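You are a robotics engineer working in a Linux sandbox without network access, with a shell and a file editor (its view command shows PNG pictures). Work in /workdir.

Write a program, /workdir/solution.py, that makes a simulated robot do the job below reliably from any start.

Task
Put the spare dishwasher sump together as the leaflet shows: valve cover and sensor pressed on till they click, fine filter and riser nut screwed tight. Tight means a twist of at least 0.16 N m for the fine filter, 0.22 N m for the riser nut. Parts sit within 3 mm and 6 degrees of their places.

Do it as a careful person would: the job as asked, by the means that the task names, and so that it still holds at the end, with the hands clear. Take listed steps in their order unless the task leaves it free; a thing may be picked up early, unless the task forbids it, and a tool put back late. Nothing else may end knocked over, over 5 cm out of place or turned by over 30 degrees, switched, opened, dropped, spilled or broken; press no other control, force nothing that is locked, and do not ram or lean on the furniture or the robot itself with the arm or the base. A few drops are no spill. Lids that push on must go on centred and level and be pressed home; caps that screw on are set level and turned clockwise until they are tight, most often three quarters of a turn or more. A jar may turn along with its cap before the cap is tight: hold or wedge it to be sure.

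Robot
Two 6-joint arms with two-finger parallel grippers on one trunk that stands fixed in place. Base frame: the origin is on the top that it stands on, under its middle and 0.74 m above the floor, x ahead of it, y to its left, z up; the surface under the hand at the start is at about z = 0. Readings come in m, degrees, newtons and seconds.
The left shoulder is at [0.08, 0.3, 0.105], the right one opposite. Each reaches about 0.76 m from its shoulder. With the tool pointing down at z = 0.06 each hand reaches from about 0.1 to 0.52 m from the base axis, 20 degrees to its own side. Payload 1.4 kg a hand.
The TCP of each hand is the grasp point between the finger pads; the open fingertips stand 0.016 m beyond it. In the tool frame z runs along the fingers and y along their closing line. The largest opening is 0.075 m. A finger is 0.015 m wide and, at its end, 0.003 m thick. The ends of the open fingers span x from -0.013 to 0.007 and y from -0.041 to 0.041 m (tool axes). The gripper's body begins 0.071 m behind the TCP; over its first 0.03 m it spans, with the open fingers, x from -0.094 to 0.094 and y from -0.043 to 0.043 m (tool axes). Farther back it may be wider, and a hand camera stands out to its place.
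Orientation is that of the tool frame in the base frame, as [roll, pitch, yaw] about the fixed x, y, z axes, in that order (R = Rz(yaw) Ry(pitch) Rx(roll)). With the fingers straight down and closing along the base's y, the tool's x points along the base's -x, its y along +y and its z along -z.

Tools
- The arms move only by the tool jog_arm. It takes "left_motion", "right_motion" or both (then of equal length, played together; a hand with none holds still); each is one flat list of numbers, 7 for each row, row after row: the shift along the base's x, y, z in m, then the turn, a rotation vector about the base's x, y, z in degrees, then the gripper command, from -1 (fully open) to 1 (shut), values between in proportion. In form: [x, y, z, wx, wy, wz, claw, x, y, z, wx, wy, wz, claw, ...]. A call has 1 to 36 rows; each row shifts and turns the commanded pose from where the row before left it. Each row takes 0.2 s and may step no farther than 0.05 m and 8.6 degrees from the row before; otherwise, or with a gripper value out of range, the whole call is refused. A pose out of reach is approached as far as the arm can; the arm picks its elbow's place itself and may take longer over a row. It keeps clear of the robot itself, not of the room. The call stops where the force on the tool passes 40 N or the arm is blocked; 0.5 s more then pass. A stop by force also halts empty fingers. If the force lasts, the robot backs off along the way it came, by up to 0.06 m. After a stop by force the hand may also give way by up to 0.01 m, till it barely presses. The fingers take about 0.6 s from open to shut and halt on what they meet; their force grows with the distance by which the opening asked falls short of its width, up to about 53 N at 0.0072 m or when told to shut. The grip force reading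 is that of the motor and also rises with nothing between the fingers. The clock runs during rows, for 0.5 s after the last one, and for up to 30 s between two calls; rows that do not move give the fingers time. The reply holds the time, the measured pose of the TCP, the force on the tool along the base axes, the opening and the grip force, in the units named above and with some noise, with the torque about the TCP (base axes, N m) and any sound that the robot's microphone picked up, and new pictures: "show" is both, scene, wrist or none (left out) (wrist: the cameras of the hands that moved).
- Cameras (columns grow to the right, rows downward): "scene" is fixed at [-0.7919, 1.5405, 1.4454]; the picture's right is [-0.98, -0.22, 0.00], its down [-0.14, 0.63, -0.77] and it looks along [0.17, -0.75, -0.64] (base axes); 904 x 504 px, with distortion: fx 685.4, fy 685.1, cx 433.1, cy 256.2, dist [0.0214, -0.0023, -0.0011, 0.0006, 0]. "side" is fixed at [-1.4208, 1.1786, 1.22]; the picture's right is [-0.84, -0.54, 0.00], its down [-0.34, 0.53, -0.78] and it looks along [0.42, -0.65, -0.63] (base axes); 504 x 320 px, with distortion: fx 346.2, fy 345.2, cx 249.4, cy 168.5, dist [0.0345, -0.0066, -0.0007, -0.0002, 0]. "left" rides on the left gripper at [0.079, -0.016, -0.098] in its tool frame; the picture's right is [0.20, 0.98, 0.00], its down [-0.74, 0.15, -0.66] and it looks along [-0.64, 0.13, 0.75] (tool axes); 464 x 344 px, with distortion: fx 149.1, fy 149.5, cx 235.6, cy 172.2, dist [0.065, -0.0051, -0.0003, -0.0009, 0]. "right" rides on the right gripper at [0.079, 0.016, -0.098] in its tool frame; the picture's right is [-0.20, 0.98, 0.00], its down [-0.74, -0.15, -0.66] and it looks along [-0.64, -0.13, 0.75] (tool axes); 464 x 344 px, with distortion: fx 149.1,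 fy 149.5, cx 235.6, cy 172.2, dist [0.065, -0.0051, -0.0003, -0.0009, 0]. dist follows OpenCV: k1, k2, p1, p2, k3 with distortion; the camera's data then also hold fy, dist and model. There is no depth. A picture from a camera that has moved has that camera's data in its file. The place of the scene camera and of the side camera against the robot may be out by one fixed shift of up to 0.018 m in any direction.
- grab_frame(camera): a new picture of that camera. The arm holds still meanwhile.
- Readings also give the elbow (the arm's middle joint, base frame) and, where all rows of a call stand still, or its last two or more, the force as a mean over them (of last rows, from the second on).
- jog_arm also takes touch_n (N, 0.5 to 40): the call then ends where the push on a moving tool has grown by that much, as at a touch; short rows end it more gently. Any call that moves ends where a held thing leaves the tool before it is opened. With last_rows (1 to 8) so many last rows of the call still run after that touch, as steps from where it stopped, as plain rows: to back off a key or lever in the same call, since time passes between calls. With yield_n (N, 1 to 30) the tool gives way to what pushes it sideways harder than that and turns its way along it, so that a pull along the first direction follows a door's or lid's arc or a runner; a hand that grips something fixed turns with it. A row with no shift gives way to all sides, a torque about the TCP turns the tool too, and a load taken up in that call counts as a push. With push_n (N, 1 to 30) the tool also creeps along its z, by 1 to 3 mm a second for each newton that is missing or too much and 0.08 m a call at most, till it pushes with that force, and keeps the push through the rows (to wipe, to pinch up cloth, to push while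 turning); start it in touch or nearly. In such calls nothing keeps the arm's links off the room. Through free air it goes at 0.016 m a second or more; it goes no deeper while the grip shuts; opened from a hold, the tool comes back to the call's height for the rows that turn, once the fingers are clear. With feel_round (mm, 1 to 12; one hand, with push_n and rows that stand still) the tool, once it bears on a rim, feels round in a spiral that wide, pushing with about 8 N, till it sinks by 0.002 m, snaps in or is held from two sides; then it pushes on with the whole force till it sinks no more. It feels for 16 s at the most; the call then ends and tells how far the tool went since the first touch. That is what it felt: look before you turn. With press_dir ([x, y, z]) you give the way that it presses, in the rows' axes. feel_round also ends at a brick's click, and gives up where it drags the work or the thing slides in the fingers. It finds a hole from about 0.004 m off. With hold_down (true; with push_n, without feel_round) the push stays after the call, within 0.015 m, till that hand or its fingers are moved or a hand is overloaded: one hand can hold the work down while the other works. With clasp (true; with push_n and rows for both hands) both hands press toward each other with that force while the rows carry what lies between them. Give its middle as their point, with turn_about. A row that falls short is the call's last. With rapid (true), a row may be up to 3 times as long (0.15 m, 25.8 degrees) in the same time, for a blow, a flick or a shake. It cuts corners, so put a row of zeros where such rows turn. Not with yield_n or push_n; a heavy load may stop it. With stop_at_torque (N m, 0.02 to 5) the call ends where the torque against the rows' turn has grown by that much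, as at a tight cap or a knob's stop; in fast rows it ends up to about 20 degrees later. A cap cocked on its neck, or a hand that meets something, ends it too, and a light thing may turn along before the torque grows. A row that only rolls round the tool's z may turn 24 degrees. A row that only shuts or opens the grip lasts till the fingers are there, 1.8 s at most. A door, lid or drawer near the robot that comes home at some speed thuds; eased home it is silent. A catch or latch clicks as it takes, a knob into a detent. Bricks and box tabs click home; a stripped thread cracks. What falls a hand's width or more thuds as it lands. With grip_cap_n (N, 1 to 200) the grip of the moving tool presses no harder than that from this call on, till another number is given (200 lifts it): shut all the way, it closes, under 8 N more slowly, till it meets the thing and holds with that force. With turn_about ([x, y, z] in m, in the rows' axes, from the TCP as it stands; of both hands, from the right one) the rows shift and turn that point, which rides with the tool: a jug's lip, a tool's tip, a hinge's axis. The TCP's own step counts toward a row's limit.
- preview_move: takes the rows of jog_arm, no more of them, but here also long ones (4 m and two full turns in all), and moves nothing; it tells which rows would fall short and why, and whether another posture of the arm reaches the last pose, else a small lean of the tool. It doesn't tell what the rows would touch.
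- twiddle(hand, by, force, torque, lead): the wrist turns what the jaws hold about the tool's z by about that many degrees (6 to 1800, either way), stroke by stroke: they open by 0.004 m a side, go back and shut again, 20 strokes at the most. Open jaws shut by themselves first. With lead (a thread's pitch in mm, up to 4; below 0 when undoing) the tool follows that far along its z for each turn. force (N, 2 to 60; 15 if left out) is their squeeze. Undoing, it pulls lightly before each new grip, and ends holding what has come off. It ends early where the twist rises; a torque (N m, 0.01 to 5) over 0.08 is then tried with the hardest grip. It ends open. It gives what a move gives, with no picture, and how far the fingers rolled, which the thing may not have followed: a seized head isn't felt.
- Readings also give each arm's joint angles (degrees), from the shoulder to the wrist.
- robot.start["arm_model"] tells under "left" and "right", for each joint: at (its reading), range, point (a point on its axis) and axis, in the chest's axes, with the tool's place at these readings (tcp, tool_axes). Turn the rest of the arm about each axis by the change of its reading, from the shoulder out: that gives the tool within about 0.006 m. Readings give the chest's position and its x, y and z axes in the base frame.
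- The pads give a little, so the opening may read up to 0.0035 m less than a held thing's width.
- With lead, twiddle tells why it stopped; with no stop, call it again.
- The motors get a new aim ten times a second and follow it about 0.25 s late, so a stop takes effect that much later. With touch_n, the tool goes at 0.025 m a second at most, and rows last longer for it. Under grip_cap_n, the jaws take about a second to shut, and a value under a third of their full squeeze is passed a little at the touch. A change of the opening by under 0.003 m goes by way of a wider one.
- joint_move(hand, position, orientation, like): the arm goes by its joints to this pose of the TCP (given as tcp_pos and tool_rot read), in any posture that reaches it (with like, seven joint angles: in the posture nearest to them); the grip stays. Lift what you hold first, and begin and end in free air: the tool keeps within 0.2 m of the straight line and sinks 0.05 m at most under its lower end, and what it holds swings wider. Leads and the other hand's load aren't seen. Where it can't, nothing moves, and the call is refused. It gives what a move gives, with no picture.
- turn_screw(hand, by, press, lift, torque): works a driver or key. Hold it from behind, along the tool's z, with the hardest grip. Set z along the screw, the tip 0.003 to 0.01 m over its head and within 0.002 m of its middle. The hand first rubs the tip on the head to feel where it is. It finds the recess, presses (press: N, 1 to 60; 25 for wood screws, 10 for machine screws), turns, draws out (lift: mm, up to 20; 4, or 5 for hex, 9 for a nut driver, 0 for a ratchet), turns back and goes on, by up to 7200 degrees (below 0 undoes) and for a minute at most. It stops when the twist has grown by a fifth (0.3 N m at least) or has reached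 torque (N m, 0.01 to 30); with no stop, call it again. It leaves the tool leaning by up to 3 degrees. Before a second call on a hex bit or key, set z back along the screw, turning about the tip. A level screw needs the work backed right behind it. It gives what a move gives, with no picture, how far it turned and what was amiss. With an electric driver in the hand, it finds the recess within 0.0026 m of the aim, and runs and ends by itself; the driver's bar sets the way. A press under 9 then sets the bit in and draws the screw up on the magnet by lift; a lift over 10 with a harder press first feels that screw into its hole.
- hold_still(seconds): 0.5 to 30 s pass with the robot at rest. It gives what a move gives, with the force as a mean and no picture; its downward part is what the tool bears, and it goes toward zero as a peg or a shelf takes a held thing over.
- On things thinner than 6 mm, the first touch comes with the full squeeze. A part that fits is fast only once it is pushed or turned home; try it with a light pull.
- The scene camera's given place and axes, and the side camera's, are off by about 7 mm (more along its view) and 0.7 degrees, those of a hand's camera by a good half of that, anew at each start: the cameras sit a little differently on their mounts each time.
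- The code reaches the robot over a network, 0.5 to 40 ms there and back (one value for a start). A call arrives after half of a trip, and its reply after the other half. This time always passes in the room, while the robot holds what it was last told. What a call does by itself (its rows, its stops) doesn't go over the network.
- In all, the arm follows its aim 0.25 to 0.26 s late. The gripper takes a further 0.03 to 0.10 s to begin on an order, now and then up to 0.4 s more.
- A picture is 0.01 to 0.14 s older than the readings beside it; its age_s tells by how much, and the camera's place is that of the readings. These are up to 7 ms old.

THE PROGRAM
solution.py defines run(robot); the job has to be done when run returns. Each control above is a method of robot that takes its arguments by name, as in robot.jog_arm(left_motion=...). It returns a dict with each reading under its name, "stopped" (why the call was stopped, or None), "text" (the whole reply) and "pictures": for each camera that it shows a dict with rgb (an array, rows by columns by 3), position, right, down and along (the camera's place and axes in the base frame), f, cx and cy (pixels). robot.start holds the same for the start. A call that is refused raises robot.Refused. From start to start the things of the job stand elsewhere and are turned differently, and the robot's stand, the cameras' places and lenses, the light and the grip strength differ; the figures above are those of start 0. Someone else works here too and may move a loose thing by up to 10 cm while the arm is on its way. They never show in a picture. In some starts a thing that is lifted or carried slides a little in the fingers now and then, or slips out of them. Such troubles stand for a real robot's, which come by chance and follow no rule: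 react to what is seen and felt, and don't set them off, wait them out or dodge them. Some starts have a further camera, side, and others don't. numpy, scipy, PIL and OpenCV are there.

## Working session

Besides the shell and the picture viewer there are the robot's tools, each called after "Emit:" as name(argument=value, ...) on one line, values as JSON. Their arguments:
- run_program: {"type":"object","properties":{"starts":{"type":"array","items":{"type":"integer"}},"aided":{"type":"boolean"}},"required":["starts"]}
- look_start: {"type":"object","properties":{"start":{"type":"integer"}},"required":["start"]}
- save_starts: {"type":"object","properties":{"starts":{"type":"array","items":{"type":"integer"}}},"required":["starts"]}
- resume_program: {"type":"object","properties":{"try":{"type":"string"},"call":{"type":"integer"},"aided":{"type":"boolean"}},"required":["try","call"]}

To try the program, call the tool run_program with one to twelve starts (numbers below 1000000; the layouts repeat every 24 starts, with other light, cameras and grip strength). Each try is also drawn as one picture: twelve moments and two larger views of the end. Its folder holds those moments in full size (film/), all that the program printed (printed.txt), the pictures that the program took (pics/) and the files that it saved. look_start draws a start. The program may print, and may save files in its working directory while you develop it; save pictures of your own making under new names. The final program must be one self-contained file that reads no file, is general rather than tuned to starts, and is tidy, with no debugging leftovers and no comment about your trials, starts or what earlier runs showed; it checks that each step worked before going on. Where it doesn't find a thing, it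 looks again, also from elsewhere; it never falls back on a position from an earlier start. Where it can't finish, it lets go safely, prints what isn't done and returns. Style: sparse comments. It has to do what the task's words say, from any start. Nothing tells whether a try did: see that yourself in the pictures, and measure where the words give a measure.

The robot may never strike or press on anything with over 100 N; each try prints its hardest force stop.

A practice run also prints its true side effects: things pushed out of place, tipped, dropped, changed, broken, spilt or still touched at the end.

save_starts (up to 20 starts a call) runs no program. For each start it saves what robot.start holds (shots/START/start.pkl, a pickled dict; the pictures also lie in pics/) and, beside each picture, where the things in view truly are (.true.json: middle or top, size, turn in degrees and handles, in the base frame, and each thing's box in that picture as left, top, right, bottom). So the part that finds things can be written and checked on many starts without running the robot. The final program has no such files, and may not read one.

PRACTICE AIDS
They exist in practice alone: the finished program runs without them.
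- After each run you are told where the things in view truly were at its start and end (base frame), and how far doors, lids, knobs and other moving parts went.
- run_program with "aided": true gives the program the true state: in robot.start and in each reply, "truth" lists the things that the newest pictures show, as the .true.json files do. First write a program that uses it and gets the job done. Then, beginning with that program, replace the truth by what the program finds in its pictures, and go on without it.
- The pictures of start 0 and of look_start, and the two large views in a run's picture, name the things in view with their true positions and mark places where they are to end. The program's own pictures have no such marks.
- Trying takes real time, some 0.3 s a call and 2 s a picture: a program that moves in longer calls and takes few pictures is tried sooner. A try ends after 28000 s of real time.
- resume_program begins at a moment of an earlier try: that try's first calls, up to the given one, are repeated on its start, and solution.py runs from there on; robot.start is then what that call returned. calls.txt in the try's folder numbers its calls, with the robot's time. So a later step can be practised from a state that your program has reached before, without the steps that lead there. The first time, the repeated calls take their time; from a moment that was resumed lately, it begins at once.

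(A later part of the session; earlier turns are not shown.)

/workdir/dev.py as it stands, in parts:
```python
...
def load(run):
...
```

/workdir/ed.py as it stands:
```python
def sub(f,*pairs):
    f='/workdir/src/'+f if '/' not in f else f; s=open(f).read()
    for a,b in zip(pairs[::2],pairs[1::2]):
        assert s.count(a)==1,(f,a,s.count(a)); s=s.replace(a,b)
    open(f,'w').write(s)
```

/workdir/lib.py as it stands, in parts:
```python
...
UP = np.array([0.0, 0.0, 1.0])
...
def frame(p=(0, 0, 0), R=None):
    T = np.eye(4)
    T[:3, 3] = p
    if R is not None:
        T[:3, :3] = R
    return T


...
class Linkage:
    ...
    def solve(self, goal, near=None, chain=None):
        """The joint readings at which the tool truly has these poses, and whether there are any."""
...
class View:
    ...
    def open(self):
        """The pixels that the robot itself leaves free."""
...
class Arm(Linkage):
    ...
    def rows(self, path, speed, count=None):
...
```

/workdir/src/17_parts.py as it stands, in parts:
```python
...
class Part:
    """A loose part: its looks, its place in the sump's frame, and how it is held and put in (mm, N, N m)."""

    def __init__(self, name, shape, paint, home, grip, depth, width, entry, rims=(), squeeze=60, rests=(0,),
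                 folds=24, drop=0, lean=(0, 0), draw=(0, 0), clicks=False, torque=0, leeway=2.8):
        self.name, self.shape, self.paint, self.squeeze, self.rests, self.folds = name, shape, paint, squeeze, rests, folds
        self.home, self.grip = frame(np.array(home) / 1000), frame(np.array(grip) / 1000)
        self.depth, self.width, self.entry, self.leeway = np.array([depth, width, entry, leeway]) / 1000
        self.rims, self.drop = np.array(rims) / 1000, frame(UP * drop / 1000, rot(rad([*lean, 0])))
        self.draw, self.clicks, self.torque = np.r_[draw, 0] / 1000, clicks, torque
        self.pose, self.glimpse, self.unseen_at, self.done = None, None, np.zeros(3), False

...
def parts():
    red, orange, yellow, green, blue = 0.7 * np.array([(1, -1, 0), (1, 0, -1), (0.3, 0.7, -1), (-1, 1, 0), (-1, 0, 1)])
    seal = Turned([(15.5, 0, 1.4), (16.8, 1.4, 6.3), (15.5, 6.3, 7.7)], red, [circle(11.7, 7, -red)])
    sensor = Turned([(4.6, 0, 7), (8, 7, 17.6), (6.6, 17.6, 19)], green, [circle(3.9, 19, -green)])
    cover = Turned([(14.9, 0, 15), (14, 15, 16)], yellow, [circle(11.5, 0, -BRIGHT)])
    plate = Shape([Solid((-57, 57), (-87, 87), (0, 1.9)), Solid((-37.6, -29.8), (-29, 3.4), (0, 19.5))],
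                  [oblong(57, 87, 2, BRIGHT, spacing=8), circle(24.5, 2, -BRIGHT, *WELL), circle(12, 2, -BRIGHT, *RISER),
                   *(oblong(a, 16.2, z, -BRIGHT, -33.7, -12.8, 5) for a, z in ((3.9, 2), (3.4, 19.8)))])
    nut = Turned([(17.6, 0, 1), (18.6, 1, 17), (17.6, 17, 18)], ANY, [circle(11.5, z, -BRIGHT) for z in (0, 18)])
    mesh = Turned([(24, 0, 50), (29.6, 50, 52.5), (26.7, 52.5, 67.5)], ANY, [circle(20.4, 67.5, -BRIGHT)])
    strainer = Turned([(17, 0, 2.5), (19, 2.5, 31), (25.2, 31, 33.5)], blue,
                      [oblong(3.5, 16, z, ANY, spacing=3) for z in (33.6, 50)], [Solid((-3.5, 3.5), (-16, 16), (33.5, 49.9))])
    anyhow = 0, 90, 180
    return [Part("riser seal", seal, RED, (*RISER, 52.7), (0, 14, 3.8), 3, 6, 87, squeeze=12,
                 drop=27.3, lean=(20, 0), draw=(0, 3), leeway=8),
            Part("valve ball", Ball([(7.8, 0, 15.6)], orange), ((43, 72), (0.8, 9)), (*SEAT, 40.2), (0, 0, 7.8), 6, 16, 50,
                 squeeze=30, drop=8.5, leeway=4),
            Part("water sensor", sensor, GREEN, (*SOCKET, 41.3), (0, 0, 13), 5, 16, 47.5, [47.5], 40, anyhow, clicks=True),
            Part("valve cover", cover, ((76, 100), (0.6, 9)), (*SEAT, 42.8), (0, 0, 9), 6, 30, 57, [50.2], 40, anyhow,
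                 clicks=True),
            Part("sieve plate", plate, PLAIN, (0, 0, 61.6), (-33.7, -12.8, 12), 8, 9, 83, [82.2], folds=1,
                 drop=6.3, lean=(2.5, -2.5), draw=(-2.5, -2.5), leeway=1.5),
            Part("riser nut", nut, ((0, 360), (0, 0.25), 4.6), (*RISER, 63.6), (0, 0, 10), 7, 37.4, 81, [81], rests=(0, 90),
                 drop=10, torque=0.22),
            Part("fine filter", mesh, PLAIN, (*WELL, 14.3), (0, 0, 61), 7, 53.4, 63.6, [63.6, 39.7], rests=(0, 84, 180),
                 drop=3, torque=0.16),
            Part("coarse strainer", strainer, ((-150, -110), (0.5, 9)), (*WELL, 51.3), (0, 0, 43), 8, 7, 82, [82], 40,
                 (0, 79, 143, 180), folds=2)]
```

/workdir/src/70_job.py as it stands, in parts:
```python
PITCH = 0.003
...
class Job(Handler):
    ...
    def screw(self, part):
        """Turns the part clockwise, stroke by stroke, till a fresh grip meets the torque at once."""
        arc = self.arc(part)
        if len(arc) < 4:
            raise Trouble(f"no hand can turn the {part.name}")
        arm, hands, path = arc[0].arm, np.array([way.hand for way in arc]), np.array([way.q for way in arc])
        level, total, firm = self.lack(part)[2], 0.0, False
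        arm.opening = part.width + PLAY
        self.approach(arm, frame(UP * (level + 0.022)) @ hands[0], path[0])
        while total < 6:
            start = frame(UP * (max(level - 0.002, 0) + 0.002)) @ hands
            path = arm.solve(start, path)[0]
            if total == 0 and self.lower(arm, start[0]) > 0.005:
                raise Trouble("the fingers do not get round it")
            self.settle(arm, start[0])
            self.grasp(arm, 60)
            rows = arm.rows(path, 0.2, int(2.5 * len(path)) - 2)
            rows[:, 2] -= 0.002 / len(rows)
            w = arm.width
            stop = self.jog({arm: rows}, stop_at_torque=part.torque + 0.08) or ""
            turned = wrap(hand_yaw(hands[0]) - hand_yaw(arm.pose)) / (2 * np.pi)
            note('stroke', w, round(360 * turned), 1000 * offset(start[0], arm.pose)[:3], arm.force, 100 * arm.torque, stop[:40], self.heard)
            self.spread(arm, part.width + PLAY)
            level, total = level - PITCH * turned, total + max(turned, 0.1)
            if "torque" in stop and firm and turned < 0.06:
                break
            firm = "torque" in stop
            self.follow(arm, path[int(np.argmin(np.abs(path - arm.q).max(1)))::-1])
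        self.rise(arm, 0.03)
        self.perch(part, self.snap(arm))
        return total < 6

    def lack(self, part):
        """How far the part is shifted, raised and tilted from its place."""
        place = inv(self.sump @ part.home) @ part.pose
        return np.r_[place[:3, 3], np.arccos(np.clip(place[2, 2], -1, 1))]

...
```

```bash
cd /workdir && grep -h " stroke " runs/033_start110/notes.txt | cut -c1-220; echo; grep -h " stroke " runs/033_start101/notes.txt | cut -c1-220; echo; grep -h " stroke " runs/033_start122/notes.txt | tail -5| cut -c1-220; python3 - <<'E'
import pickle
L=pickle.load(open('runs/033_start110/log.pkl','rb')); C=pickle.load(open('runs/033_start110/calls.pkl','rb'))
for i,(r,c) in enumerate(zip(L,C)):
    if c and 'stop_at_torque' in c[1] and r['stopped']:
        print(i,r['stopped'],'|',[l for l in r['text'].split('\n') if not l.startswith(('left_','right_','t:','chest','truth'))][:6])
E
```

```text
368 stroke 0.0367 120 [ 0.6 -0.7 -1.2] [-0.1  0.7  1.8] [ -6. -17.   7.]  
374 stroke 0.0365 119 [ 0.7 -2.1 -0.4] [1.7 0.3 0.5] [-11.   1.   4.]  
381 stroke 0.0363 120 [ 0.8 -2.1 -1.1] [ 0.2 -1.1  0.2] [20. -2.  6.]  
386 stroke 0.0365 119 [ 0.4 -1.2 -0.5] [ 2.  -0.3  2.2] [-14.  10.   3.]  
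390 stroke 0.0367 120 [-0.2 -1.3 -1.4] [-0.5 -0.4  2.1] [7. 3. 6.]  
397 stroke 0.0363 120 [ 0.6 -2.1 -0.6] [ 2.4 -1.1  2.1] [-5. 25.  4.]  
403 stroke 0.0365 119 [ 0.6 -1.9 -0.6] [-0.2  0.4  0.3] [-15.  -4.   5.]  
411 stroke 0.0367 3 [ 0.4 -0.6  1. ] [-1.   0.7 -0.2] [-25. -37.   0.] stopped in row 3 (left hand): the torque 
415 stroke 0.0365 119 [ 0.3 -1.7 -1.7] [ 2.1 -1.4  0.9] [-4. 23.  6.]  
422 stroke 0.0363 119 [ 1.5 -1.5 -0.5] [-3.7  0.6 -1.3] [ 17. -55.   8.]  
428 stroke 0.0365 8 [ 0.7 -0.4  0.8] [2.6 0.1 0.4] [  5.  23. -16.] stopped in row 5 (left hand): the torque 
433 stroke 0.0367 1 [1.1 0.4 0.1] [-0.2 -0.2  0.7] [ -8. -13.  -2.] stopped in row 3 (left hand): the torque 
475 stroke 0.0521 8 [-1.2  0.1 -0.7] [ 0.2 -0.5 -0.1] [ 0. -2. -4.] stopped in row 5 (left hand): the torque 
480 stroke 0.0528 40 [-0.3  0.6 -1.1] [1.4 0.  0.1] [-15.  -2.   5.] stopped in row 12 (left hand): the torqu 
486 stroke 0.0524 16 [-1.2  0.5 -0.2] [ 1.9  0.4 -0.2] [-10.   0.  -8.] stopped in row 7 (left hand): the torque 

303 stroke 0.0367 5 [ 0.3 -0.1  0.9] [ 1.7 -0.3  1.2] [-16.   5.  -2.] stopped in row 4 (left hand): the torque 
308 stroke 0.0364 119 [ 0.2  2.4 -0.8] [ 0.7 -2.8  0.9] [ 28. -17.   0.]  
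314 stroke 0.0367 119 [ 0.1  1.6 -1.1] [ 2.2 -1.4  1.8] [ 9. 34.  3.]  
321 stroke 0.0367 119 [ 0.7  1.5 -0.8] [-0.8  0.2 -0.3] [ -4. -37.   5.]  
326 stroke 0.0367 119 [-0.   1.8 -0.6] [ 1.9 -1.2  1.4] [22. 14.  9.]  
334 stroke 0.0364 120 [ 0.1  1.2 -0.5] [1.6 0.1 1.2] [-4. 16.  5.]  
339 stroke 0.0367 119 [-0.1  1.4 -1.4] [-0.8  1.1 -0.1] [ -5. -40.   6.]  
344 stroke 0.0367 119 [ 0.1  1.8 -1.1] [-0.4 -1.1 -0.4] [  4. -16.   2.]  
351 stroke 0.0364 2 [-0.5 -0.8 -0.3] [-0.1  0.3  0.3] [-50. -37.  -2.] stopped in row 3 (left hand): the torque 
355 stroke 0.0364 119 [ 0.1  2.2 -0.5] [-2.2  1.6  0.2] [0. 1. 8.]  
360 stroke 0.0367 119 [ 0.1  2.7 -1.4] [-0.7 -1.5  0.2] [ 26. -27.   1.]  
366 stroke 0.0367 12 [-1.2 -1.3 -0.3] [0.  1.4 0.5] [-45. -37.  -4.] stopped in row 6 (left hand): the torque 
374 stroke 0.0364 0 [ 0.1 -0.5  0.9] [ 1.1 -0.3  1. ] [-10.  -3.   0.] stopped in row 3 (left hand): the torque 
404 stroke 0.0525 119 [-0.9  2.1 -2.7] [-2.   1.1  0.2] [ -2. -30.   7.]  
409 stroke 0.0522 5 [-0.5  0.1  0.1] [ 0.6 -0.3  0.1] [1. 0. 2.] stopped in row 5 (left hand): the torque 
413 stroke 0.0525 48 [-0.9  0.5 -1.4] [-0.5  0.9  0.1] [-18.  -1. -19.] stopped in row 14 (left hand): the torqu 
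419 stroke 0.0528 1 [-0.2 -0.3 -0.3] [ 0.2 -0.3  0.7] [ -1.  -2. -14.] stopped in row 3 (left hand): the torque 

338 stroke 0.0365 14 [-0.5  0.  -0.2] [1.1 0.2 1.1] [-41. -20.   4.] stopped in row 6 (left hand): the torque 
344 stroke 0.0367 1 [0.1 0.6 0.3] [ 0.7 -0.2  0.1] [ -5. -13.  -4.] stopped in row 3 (left hand): the torque 
376 stroke 0.0526 119 [-0.1  0.7 -2.1] [ 0.2 -1.5  0.9] [42. -7.  4.]  
382 stroke 0.0524 53 [-0.9  0.2 -1.2] [1.1 0.1 0.7] [-20.   9. -14.] stopped in row 16 (left hand): the torqu 
387 stroke 0.0521 8 [-1.1 -0.4 -0. ] [0.4 0.  0.9] [ -8. -17.   4.] stopped in row 5 (left hand): the torque 
411 stopped in row 3 (left hand): the torque grew by the amount asked; the commanded pose is now the measured one | ["left joints allow a turn about the tool's z of: [220.0, -20.0]", 'stopped in row 3 (left hand): the torque grew by the amount asked; the commanded pose is now the measured one']
428 stopped in row 5 (left hand): the torque grew by the amount asked; the commanded pose is now the measured one | ["left joints allow a turn about the tool's z of: [210.0, -30.0]", 'stopped in row 5 (left hand): the torque grew by the amount asked; the commanded pose is now the measured one']
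433 stopped in row 3 (left hand): the torque grew by the amount asked; the commanded pose is now the measured one | ["left joints allow a turn about the tool's z of: [220.0, -20.0]", 'stopped in row 3 (left hand): the torque grew by the amount asked; the commanded pose is now the measured one']
475 stopped in row 5 (left hand): the torque grew by the amount asked; the commanded pose is now the measured one | ["left joints allow a turn about the tool's z of: [220.0, -20.0]", 'stopped in row 5 (left hand): the torque grew by the amount asked; the commanded pose is now the measured one']
480 stopped in row 12 (left hand): the torque grew by the amount asked; the commanded pose is now the measured one | ["left joints allow a turn about the tool's z of: [190.0, -60.0]", 'stopped in row 12 (left hand): the torque grew by the amount asked; the commanded pose is now the measured one']
486 stopped in row 7 (left hand): the torque grew by the amount asked; the commanded pose is now the measured one | ["left joints allow a turn about the tool's z of: [210.0, -30.0]", 'stopped in row 7 (left hand): the torque grew by the amount asked; the commanded pose is now the measured one']
```

```bash
cd /workdir && python3 - <<'E'
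from ed import sub
sub('70_job.py','''till a fresh grip meets the torque at once."""''','''till fresh grips meet the torque at once."""''',
'''        level, total, firm = self.lack(part)[2], 0.0, False
''','''        level, total, stalls = self.lack(part)[2], 0.0, 0
''',
'''        while total < 6:
            start = frame(UP * (max(level - 0.002, 0) + 0.002)) @ hands
            path = arm.solve(start, path)[0]
            if total == 0 and''','''        for stroke in range(int(16 + 36 * (part.thread + 1) / (len(arc) - 1))):
            start = frame(UP * (max(level - PITCH * total - 0.002, 0) + 0.002)) @ hands
            path = arm.solve(start, path)[0]
            if stroke == 0 and''',
'''            level, total = level - PITCH * turned, total + max(turned, 0.1)
            if "torque" in stop and firm and turned < 0.06:
                break
            firm = "torque" in stop
''','''            total, stalls = total + turned, (stalls + 1) * ("torque" in stop and turned < 0.025)
            # the arm's own friction can end a stroke too, so a stall short of the thread's end counts for less
            tight = stalls >= (2 if total > part.thread else 5)
            if tight:
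                break
''',
'''        return total < 6
''','''        return tight
''')
sub('17_parts.py','clicks=False, torque=0, leeway=2.8):','clicks=False, torque=0, thread=0, leeway=2.8):',
'self.draw, self.clicks, self.torque = np.r_[draw, 0] / 1000, clicks, torque','self.draw, self.clicks, self.torque, self.thread = np.r_[draw, 0] / 1000, clicks, torque, thread',
'drop=10, torque=0.22)','drop=10, torque=0.22, thread=2.97)','drop=3, torque=0.16)','drop=3, torque=0.16, thread=0.45)',
'(mm, N, N m)','(mm, N, N m, turns)')
E
cat t61.py; python3 t61.py 033_start101 92 100; W=200 ./n.sh 033_start101 | sed -n 1,400p | awk '$1>=85 && $1<=120'
```

```text
import pickle,sys,numpy as np
np.set_printoptions(precision=1,suppress=True,linewidth=190)
run=sys.argv[1]; L=pickle.load(open(f'runs/{run}/log.pkl','rb')); C=pickle.load(open(f'runs/{run}/calls.pkl','rb')); base=int(open(f'runs/{run}/base.txt').read())
for n in range(int(sys.argv[2]),int(sys.argv[3])+1):
    r=L[n-base]; c=C[n-base][1]; side='left' if 'left_motion' in c else 'right'
    rows=np.reshape(c[side+'_motion'],(-1,7)); print(n,r['t'],side[0],len(rows),rows[:,:6].sum(0)*[1e3,1e3,1e3,1,1,1],{k:v for k,v in c.items() if 'motion' not in k},'| tcp',1e3*np.array(r[side+'_tcp_pos']),np.array(r[side+'_tool_rot']),'F',np.array(r[side+'_contact_force']),'w %.1f/%.1f'%(1e3*r[side+'_grip_width'],37.5*(1-rows[-1,6])),r[side+'_grip_force'],(r['stopped'] or '')[:60],r.get('heard') or '')
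92 189.9 r 5 [-0.1 -0.2 32.1  0.  -0.  -0. ] {} | tcp [442.2 -62.7  50.5] [-178.7  -14.9  103.7] F [ 0.2 -0.5 -1.5] w 14.3/0.0 26.8  
93 190.7 r 1 [0. 0. 0. 0. 0. 0.] {'show': 'wrist'} | tcp [442.9 -63.6  50. ] [-178.7  -14.9  103.6] F [-0.1 -0.5  0.2] w 14.3/0.0 27.1  
94 196.6 r 36 [-84.1 148.4 285.4  11.2 -48.8  42.9] {} | tcp [334.3 -81.7 566.5] [ 91.1  47.7 153.3] F [-0.5  0.6 -0.3] w 14.3/0.0 27.2  
95 199.6 r 12 [ -88.    52.8 -252.5  -38.5   32.3   -9.4] {} | tcp [245.9 -28.8 314.3] [147.7  25.  177.9] F [2.6 1.5 2.6] w 14.3/0.0 27.1  
96 200.9 r 4 [0. 0. 0. 0. 0. 0.] {} | tcp [246.1 -28.9 314. ] [147.8  24.9 177.9] F [1.5 0.5 0.1] w 14.3/0.0 27.0  
97 204.1 r 13 [ -89.2   26.9 -258.4  -32.    39.7   -0.4] {} | tcp [156.9  -2.4  59.2] [179.3 -14.8 179. ] F [0.8 0.9 0.7] w 14.3/0.0 27.1  
98 204.9 r 1 [0. 0. 0. 0. 0. 0.] {'show': 'wrist'} | tcp [157.   -2.4  59.3] [179.3 -14.8 179. ] F [ 0.   0.2 -0.2] w 14.3/0.0 27.0  
99 205.8 r 2 [ -0.2   0.1 -23.4  -0.4   0.6   0. ] {} | tcp [157.3  -2.5  35.9] [179.6 -15.3 178.7] F [ 0.3 -0.2  0.9] w 14.3/0.0 27.0  
100 206.9 r 2 [ -0.6   0.4 -13.6  -0.1   0.1   0.3] {'touch_n': 7} | tcp [157.4  -1.5  24.3] [180.  -15.5 178.7] F [0.4 0.5 2.7] w 14.3/0.0 27.2  
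86 down [-0.7 -0.1 -5.1 -0.6 6.5 -1. ]
91 grip 0.0143 27.2 [-0.7 -0.8 -1. -1.1 1.3 1.2]
93 inhand 0.6 [ 0.2 -0. 0.1 0. 0.4 0. ] 0.0143 (array([15.2, -2. , -0.4]), 6)
95 TROUBLE valve ball the right arm does not get there
95 KEEP
98 inhand 0.7 [ 0. 0.5 0.4 -0.8 0.7 -0.2] 0.0143 (array([15.9, -2.2, -0.1]), 7)
100 setdown [ 0.7 0.6 0.5 -4.2 2.4 -2.9] valve ball {[0.156, -0.002, 0.008], 'tilt': 7}
107 find_sump 0.85 [-0.9 -0.3 0.5 6.5 2.7 -5.8]
107 KEEP
109 hover valve ball 1 [ 0.8 -2.5 -0. 0. 0. -0. ]
113 down [ 0.4 -0.8 -1.4 -0.4 0.8 -0.3]
115 grip 0.0143 27.7 [ 0.3 -0.3 1.7 -0.4 0. 4.8]
117 inhand 0.6 [-0.2 0.4 -0.1 0.4 -0.2 -0.3] 0.0143 (array([13.8, 0.2, 1.4]), 10)
119 inhand 0.91 [ 0.2 0.2 -0.3 0. -1.4 -0.2] 0.0143 (array([14. , -3.7, 1.1]), 9)
119 sump 0.96 [ 0.9 1.3 -0.1 -2.7 -1.3 8.7]
```

```bash
cd /workdir && python3 - <<'E'
import pickle,numpy as np
np.set_printoptions(precision=1,suppress=True,linewidth=190)
for run,ns in (('033_start101',(93,94,95)),('033_start122',(79,80,81))):
    L=pickle.load(open(f'runs/{run}/log.pkl','rb')); C=pickle.load(open(f'runs/{run}/calls.pkl','rb'))
    for n in ns:
        r=L[n]; c=C[n][1]; k=[k for k in c if 'motion' in k][0]; rows=np.reshape(c[k],(-1,7))
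        print(run,n,k,r['right_joint angles'],r['right_tcp_pos'],r['right_tool_rot'],[l for l in r['text'].split('\n') if not l.startswith(('left_','right_','t:','chest','truth'))][:6])
        if len(rows)>3: print(np.c_[1000*(np.array(L[n-1]['right_tcp_pos'])+np.cumsum(rows[:,:3],0)),rows[:,3:6]][::2])
E
cat src/10_linkage.py; cat off.py | head -80
```

```text
033_start101 93 right_motion [20.8, 38.6, 0.0, 73.8, 67.0, 75.0, 97.1] [0.4429, -0.0636, 0.05] [-178.7, -14.9, 103.6] ["right joints allow a turn about the tool's z of: [20.0, -220.0]"]
033_start101 94 right_motion [14.4, 14.9, 0.0, 14.8, 61.4, 41.9, 41.5] [0.3343, -0.0817, 0.5665] [91.1, 47.7, 153.3] ['right hand out of reach, approached as far as the arm can: row 23 (row 23: the arm is stretched; short by 0.009 m and 2.0 degrees)', "right joints allow a turn about the tool's z of: [70.0, 0.0]"]
[[442.9 -63.6  57.7   0.   -0.   -0. ]
 [442.8 -63.9 100.2  -0.   -0.   -0. ]
 [446.6 -61.4 150.7   2.5  -4.    1.5]
 [457.7 -53.  200.3   3.2  -5.2   3. ]
 [462.3 -48.4 251.4   2.6  -5.5   3. ]
 [460.4 -47.  302.8   2.   -5.8   3. ]
 [452.2 -48.5 353.6   1.5  -6.1   2.8]
 [437.9 -52.4 402.9   1.1  -6.3   2.7]
 [417.7 -58.4 449.9   0.7  -6.5   2.4]
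 [392.1 -66.1 493.9   0.3  -6.8   2.1]
 [361.5 -74.9 534.3   0.   -6.9   1.8]
 [326.4 -84.7 570.7  -0.2  -7.1   1.5]
 [328.9 -70.9 562.2   0.2   7.2   0.3]
 [349.6 -41.1 525.8  -0.4   6.7  -0. ]
 [363.1 -10.6 486.6  -1.    6.2  -0.3]
 [369.7  19.3 445.1  -1.5   5.7  -0.6]
 [369.7  47.6 402.   -2.    5.3  -0.8]
 [363.8  73.2 357.8  -2.5   4.7  -0.9]]
033_start101 95 right_motion [48.2, -5.5, 0.0, 73.1, 72.7, 86.2, 44.4] [0.2459, -0.0288, 0.3143] [147.7, 25.0, 177.9] ["right joints allow a turn about the tool's z of: [70.0, -170.0]"]
[[328.  -71.1 543.9  -2.9   4.2  -1. ]
 [311.9 -52.9 498.5  -3.3   3.6  -1.1]
 [291.7 -39.6 453.   -3.6   3.1  -1.1]
 [268.  -31.6 408.   -4.    2.5  -1.1]
 [246.8 -29.3 363.8  -4.9   2.8  -0.6]
 [246.4 -29.  321.8  -0.7   0.5   0. ]]
033_start122 79 right_motion [21.7, 33.7, 0.0, 77.9, 61.2, 97.2, 36.1] [0.4401, -0.1433, 0.0452] [-178.4, 10.0, 165.4] ["right joints allow a turn about the tool's z of: [80.0, -160.0]"]
033_start122 80 right_motion [19.7, 14.1, 0.0, 17.5, 60.8, 61.3, -31.8] [0.408, -0.1122, 0.554] [-94.2, 59.3, -45.2] ["right hand out of reach, approached as far as the arm can: row 22 (row 22: the arm can't take that pose from this posture; short by 0.01 m and 2.0 degrees)", "right joints allow a turn about the tool's z of: [0.0, 0.0]"]
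[[ 440.2 -143.3   52.9    0.     0.     0. ]
 [ 440.2 -143.6   95.4    0.     0.     0. ]
 [ 440.3 -143.9  146.8    0.3   -0.7   -0. ]
 [ 450.7 -135.   192.9    2.9   -4.3    5.3]
 [ 462.3 -124.   239.2    2.    -4.9    5.2]
 [ 468.7 -115.9  288.3    1.2   -5.4    5. ]
 [ 469.4 -110.4  339.4    0.5   -5.8    4.5]
 [ 464.3 -107.5  390.4   -0.1   -6.     3.9]
 [ 453.5 -106.8  440.7   -0.4   -6.2    3.3]
 [ 437.1 -108.1  489.5   -0.7   -6.2    2.8]
 [ 415.4 -111.2  535.9   -0.9   -6.2    2.2]
 [ 388.6 -115.7  579.7   -0.9   -6.2    1.7]
 [ 394.8  -95.2  562.5   -0.     4.6    0.6]
 [ 407.7  -64.6  523.2   -0.4    4.5    0.4]
 [ 413.8  -33.6  482.5   -0.8    4.3    0.3]
 [ 413.5   -3.4  440.9   -1.2    4.     0.1]
 [ 407.1   25.4  398.7   -1.6    3.8   -0.1]
 [ 395.    52.   356.3   -1.9    3.5   -0.2]]
033_start122 81 right_motion [60.6, -8.9, 0.0, 83.1, 62.5, 106.0, -24.8] [0.2757, -0.0467, 0.2966] [-146.1, 32.6, -90.8] ["right joints allow a turn about the tool's z of: [150.0, -90.0]"]
[[ 398.7 -100.8  532.8   -2.3    3.1   -0.3]
 [ 376.8  -80.8  490.8   -2.6    2.7   -0.4]
 [ 350.9  -65.   449.3   -3.     2.3   -0.4]
 [ 321.4  -53.7  408.5   -3.3    1.8   -0.4]
 [ 289.2  -47.7  368.8   -3.6    1.3   -0.4]
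 [ 275.1  -46.8  323.7   -4.4    2.     0.1]
 [ 274.9  -46.4  299.3   -0.    -0.     0. ]]
class Linkage:
    """An arm's kinematics, and the errors that lie between its readings and its true pose."""

    JOINTS = [0, 1, 3, 4, 5, 6]
    # joint offsets, pose of the foot, sag of three joints, seat of the camera
    SPREAD = np.repeat([0.006, 0.06, 0.015, 0.015, 0.005, 0.005, 0.005, 0.006], [1, 5, 3, 2, 1, 3, 3, 3])

    def __init__(self, start, side):
        model, chest = start["arm_model"][side], np.array(start["chest position"])
        axes, points, zero, limits = (np.array(model[key], float)[self.JOINTS]
                                      for key in ("axis", "point", "at", "range"))
        self.side, self.sign = side, 1 if side == "left" else -1
        self.axes, self.points = unit(axes), points + chest
        # a nearly straight elbow cannot be steered
        limits[2, 0] = max(limits[2, 0], 14)
        self.zero, self.limits = rad(zero), rad(limits)
        self.tool = frame(model["tcp"] + chest, mended(np.transpose(model["tool_axes"])))
        self.foot = self.points[0] * [1, 1, 0]
        self.screws = np.zeros((6, 4, 4))
        self.screws[:, :3, :3] = skew(self.axes)
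        self.screws[:, :3, 3] = cross(self.points, self.axes)
        self.seat = inv(self.reading(start)) @ camera_pose(start["pictures"][side])
        self.errors = np.zeros(len(self.SPREAD))

    def reading(self, reply):
        turn = Rotation.from_euler("xyz", reply[self.side + "_tool_rot"], degrees=True)
        return frame(reply[self.side + "_tcp_pos"], turn.as_matrix())

    def angles(self, reply):
        near = rad(np.array(reply[self.side + "_joint angles"])[self.JOINTS])
        return self.solve(self.reading(reply), near, self.chain)[0]

    @property
    def mount(self):
        return nudged(self.seat, self.errors[15:])

    def chain(self, q, T=np.eye(4)):
        """The tool's pose as it is read, and a point and the axis of each joint."""
        T = np.broadcast_to(T, q.shape[:-1] + (4, 4))
        points, axes = [], []
        for j, S in enumerate(self.screws):
            points.append(T[..., :3, :3] @ self.points[j] + T[..., :3, 3])
            axes.append(T[..., :3, :3] @ self.axes[j])
            a = (q[..., j] - self.zero[j])[..., None, None]
            T = T @ (np.eye(4) + np.sin(a) * S + (1 - np.cos(a)) * (S @ S))
        return T @ self.tool, np.stack(points, -2), np.stack(axes, -2)

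    def weight(self, q):
        """The torque that the arm's weight puts on the shoulder, elbow and wrist."""
        T, points, axes = self.chain(q)
        middles = np.concatenate([(points[..., 1:4, :] + points[..., 2:5, :]) / 2,
                                  points[..., 5:, :] + 0.03 * T[..., None, :3, 2]], -2)
        pulls = np.outer([-13.7, -9.8, -4.4, -10.8], UP)
        return np.stack([(cross(middles[..., j:, :] - points[..., j + 1, None, :], pulls[j:])
                          * axes[..., j + 1, None, :]).sum((-1, -2)) for j in range(3)], -1)

    def true_chain(self, q):
        bent = q + self.errors[:6]
        bent[..., 1:4] += self.errors[12:15] * self.weight(q)
        return self.chain(bent, frame(self.foot) @ twist(self.errors[6:12]) @ frame(-self.foot))

    def true(self, q):
        return self.true_chain(q)[0]

    def solve(self, goal, near=None, chain=None):
        """The joint readings at which the tool truly has these poses, and whether there are any."""
        if near is None:
            wrist = goal[..., :3, :] @ [-0.044, 0, -0.165, 1] - self.foot
            bearing = np.arctan2(wrist[..., 1], wrist[..., 0])
            near = np.tile(rad([0.0, 20, 80, 70, 90, 0]), bearing.shape + (1,))
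            near[..., 0] = bearing * np.sign(self.axes[0, 2])
            near[..., 5] = wrap(hand_yaw(goal) - bearing) * np.sign(self.axes[5, 2])
        q = np.broadcast_to(near, goal.shape[:-2] + (6,)).copy()
        for _ in range(16):
            T, points, axes = (chain or self.true_chain)(q)
            miss = offset(T, goal) * [1, 1, 1, 0.2, 0.2, 0.2]
            if np.abs(miss).max() < 1e-6:
                break
            J = np.concatenate([cross(axes, T[..., None, :3, 3] - points), 0.2 * axes], -1)
            step = np.linalg.solve(J @ J.swapaxes(-1, -2) + 1e-5 * np.eye(6), J @ miss[..., None])[..., 0]
            q += step / np.maximum(1, np.abs(step).max(-1, keepdims=True) / 0.4)
        return q, norm(miss, axis=-1) < 1e-4

    def reach(self, goal, near=None):
        """Like solve, but the tool leans outward as far as the wrist's limit asks."""
        goal = goal.copy()
        for _ in range(8):
            near, found = self.solve(goal, near)
            excess = np.clip(near[..., 3:4] - self.limits[3, 1] + rad(3), 0, 0.4)
            if excess.max() < 0.005:
                break
            lean = Rotation.from_rotvec(-0.6 * excess * self.chain(near)[2][..., 3, :])
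            goal[..., :3, :3] = lean.as_matrix() @ goal[..., :3, :3]
        return near, found & (self.slack(near) > rad(1.5))

    def slack(self, q):
        return np.minimum(q - self.limits[:, 0], self.limits[:, 1] - q).min(-1)

    def sensitivity(self, q):
        """How the camera's pose changes with each of the errors."""
        T, points, axes = self.true_chain(q)
        eye, zero, R = carry(T, self.mount[:3, 3]), np.zeros((3, 3)), T[:3, :3]
        joints = np.c_[cross(axes, eye - points), axes].T
        foot = np.block([[np.eye(3), -skew(eye - self.foot)], [zero, np.eye(3)]])
        return np.c_[joints, foot, joints[:, 1:4] * self.weight(q), np.block([[R, zero], [zero, R]])]

    def body(self, q, width, load=None):
        """Balls that cover the links, the hand and what it holds: their middles and radii."""
        T, points, axes = self.true_chain(q)
        shares = np.linspace(0, 1, 5)[:, None]
        links = [points[..., j, None, :] * (1 - shares) + points[..., j + 1, None, :] * shares for j in (1, 2)]
        links.append(points[..., 4:5, :] + 0.02 * self.sign * axes[..., 4:5, :])
        hand = [(x, y, -0.08, 0.022) for x in (-0.08, -0.044, -0.008) for y in (-0.04, 0, 0.04)]
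        hand += [(-0.044, 0, z, 0.038) for z in (-0.115, -0.15, -0.19)]
        hand += [(*self.seat[:3, 3] + [0.005, 0, -0.006], 0.03), (0.03, 0, -0.117, 0.018)]
        hand += [(*p, 0.006 * (cut[0] < -0.055)) for cut in FINGER for way in (-1, 1) for p in finger_cut(cut, width, way, 3 + (cut[0] < -0.01))]
        hand += [(*p, 0.002) for cut in (FINGER[2:-1] + FINGER[3:]) / 2 for way in (-1, 1) for p in finger_cut(cut, width, way, 1)]
        hand = np.array(hand if load is None else hand + list(load))
        return np.concatenate(links + [carry(T, hand[:, :3])], -2), np.r_[[0.048] * 11, hand[:, 3]]
import build; build.lib()
from lib import *
import lib as _lib; _lib.note=_lib.tru=_lib.slid=lambda *a: None
import pickle,sys,time,glob,json,os
np.set_printoptions(precision=4,suppress=True,linewidth=170)
def loadlog(run,upto=999):
    L=pickle.load(open(f'runs/{run}/log.pkl','rb')); arms=[Linkage(L[0],h) for h in ('left','right')]; V=[]
    for i,r in enumerate(L[:upto+1]):
        for a in arms:
            if a.side in r.get('pictures',{}): V.append(View(a,arms,r)); V[-1].i=i
    return L,arms,V
def report(arms,V):
    for a in arms:
        t=a.errors; print(a.side[0],'dq',deg(t[:6]).round(1),'base',(1000*t[6:9]).round(1),deg(t[9:12]).round(2),'sag',deg(t[12:15]).round(2),'mount',(1000*t[15:18]).round(1),deg(t[18:]).round(2))
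    d=np.array([v.slop for v in V]); print('  slop',(1000*d[:,:3].std(0)).round(2),deg(d[:,3:].std(0)).round(3))
def crop(v,P,half,px=480,gamma=0.75,img=None):
    P=np.array(P,float); d=P-v.eye; L=norm(d); z=d/L; x=np.cross(z,UP)
    if norm(x)<0.15: x=-v.pose[:3,0]; x=x-z*(x@z)
    x/=norm(x); y=np.cross(z,x); s=(np.arange(px)-px/2+0.5)/px*2*half
    uv=v.project(P+s[None,:,None]*x+s[:,None,None]*y)
    im=sample(v.colours if img is None else img,uv,cv2.INTER_CUBIC,cv2.BORDER_CONSTANT).clip(0,255)
    eye=v.eye.copy()
    f=lambda Q: (lambda w:(np.stack([w@x,w@y],-1)/(w@z)[...,None]*L/(2*half)*px+px/2-0.5))(np.asarray(Q)-eye)
    return np.ascontiguousarray((255*(im[...,::-1]/255.)**gamma).astype(np.uint8)),f
def dots(im,uv,col=(0,0,255),r=1.2):
    for q in np.reshape(uv,(-1,2)):
        if np.abs(q).max()<5000: cv2.circle(im,tuple((q*16).astype(int)),int(r*16),col,-1,cv2.LINE_AA,4)
def label(im,t): cv2.putText(im,str(t),(2,13),0,0.45,(0,0,255),1); return im
def tile(ims,cols,out='v/a.png'):
    ims=list(ims)
    while len(ims)%cols: ims.append(np.zeros_like(ims[0]))
    cv2.imwrite(out,np.vstack([np.hstack(ims[i:i+cols]) for i in range(0,len(ims),cols)]))
def truth(L,upto=None):
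    D={}
    for r in L[:upto]:
        for t in r.get('truth',[]): D[t['name']]=t
    return D
def cal(run):
    f=f'runs/{run}/cal.pkl'; L,arms,V=loadlog(run)
    if not os.path.exists(f):
        calibrate(arms,V[:20],True)
        for v in V: v.update()
        calibrate(arms,V[:40],False); pickle.dump(([a.errors for a in arms],[v.slop for v in V]),open(f,'wb'))
    E,S=pickle.load(open(f,'rb'))
    for a,e in zip(arms,E): a.errors=e
    for v,s in zip(V,S): v.slop=s; v.update()
    return L,arms,V
def scene(run):
    L,arms,V=cal(run)
    class R: start=L[0]
    S=Scene(R)
    for a,b in zip(S.arms,arms): a.errors=b.errors; a.note(L[-1])
    S.views=V; return L,S
def stored(n):
    S=pickle.load(open(f'runs/008_start{n}/scene.pkl','rb')); S.__class__=Handler; P=parts()
    for a,b in zip(P,S.parts): a.pose=b.pose
    S.parts=P; S.plate=P[4]; return S
def film(run,calls,point,half=0.04,px=260,cols=6,state=None):
    """crops of the hand pictures of these calls round a point (sump frame mm, or 'tcp')"""
    L=pickle.load(open(f'runs/{run}/log.pkl','rb')); st=state or sorted(glob.glob(f'runs/{run}/state_*.pkl'))[0]; d=pickle.load(open(st,'rb')); arms=[]
    for x in d['arms']: a=Arm.__new__(Arm); a.__dict__.update(x); arms.append(a)
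    base=int(open(f'runs/{run}/base.txt').read()) if os.path.exists(f'runs/{run}/base.txt') else 0; ims=[]; V=[]
    for i,r in enumerate(L):
        if i+base in calls:
            for a in arms:
                if a.side in r.get('pictures',{}):
                    v=View(a,arms,r); v.i=i+base; V.append(v); P=carry(v.hand,[0,0,0.01]) if point=='tcp' else carry(d['sump'],np.array(point)/1000); ims.append(label(crop(v,P,half,px)[0],i+base))
    if ims: tile(ims,min(cols,len(ims)))
    return L,V,d
def state(run,n):
    d=pickle.load(open(f'runs/{run}/state_{n}.pkl','rb')); arms=[]
    for x in d['arms']: a=Arm.__new__(Arm); a.__dict__.update(x); arms.append(a)
    return d,arms
def views(run,arms,calls):
    L=pickle.load(open(f'runs/{run}/log.pkl','rb')); base=int(open(f'runs/{run}/base.txt').read()); V=[]
    for i in calls:
        for a in arms:
            if a.side in L[i-base].get('pictures',{}): V.append(View(a,arms,L[i-base])); V[-1].i=i; V[-1].truth={t['name']:t for t in L[i-base].get('truth',[])}
    return V
def overlay(v,items,P,half=0.03,px=500):
```

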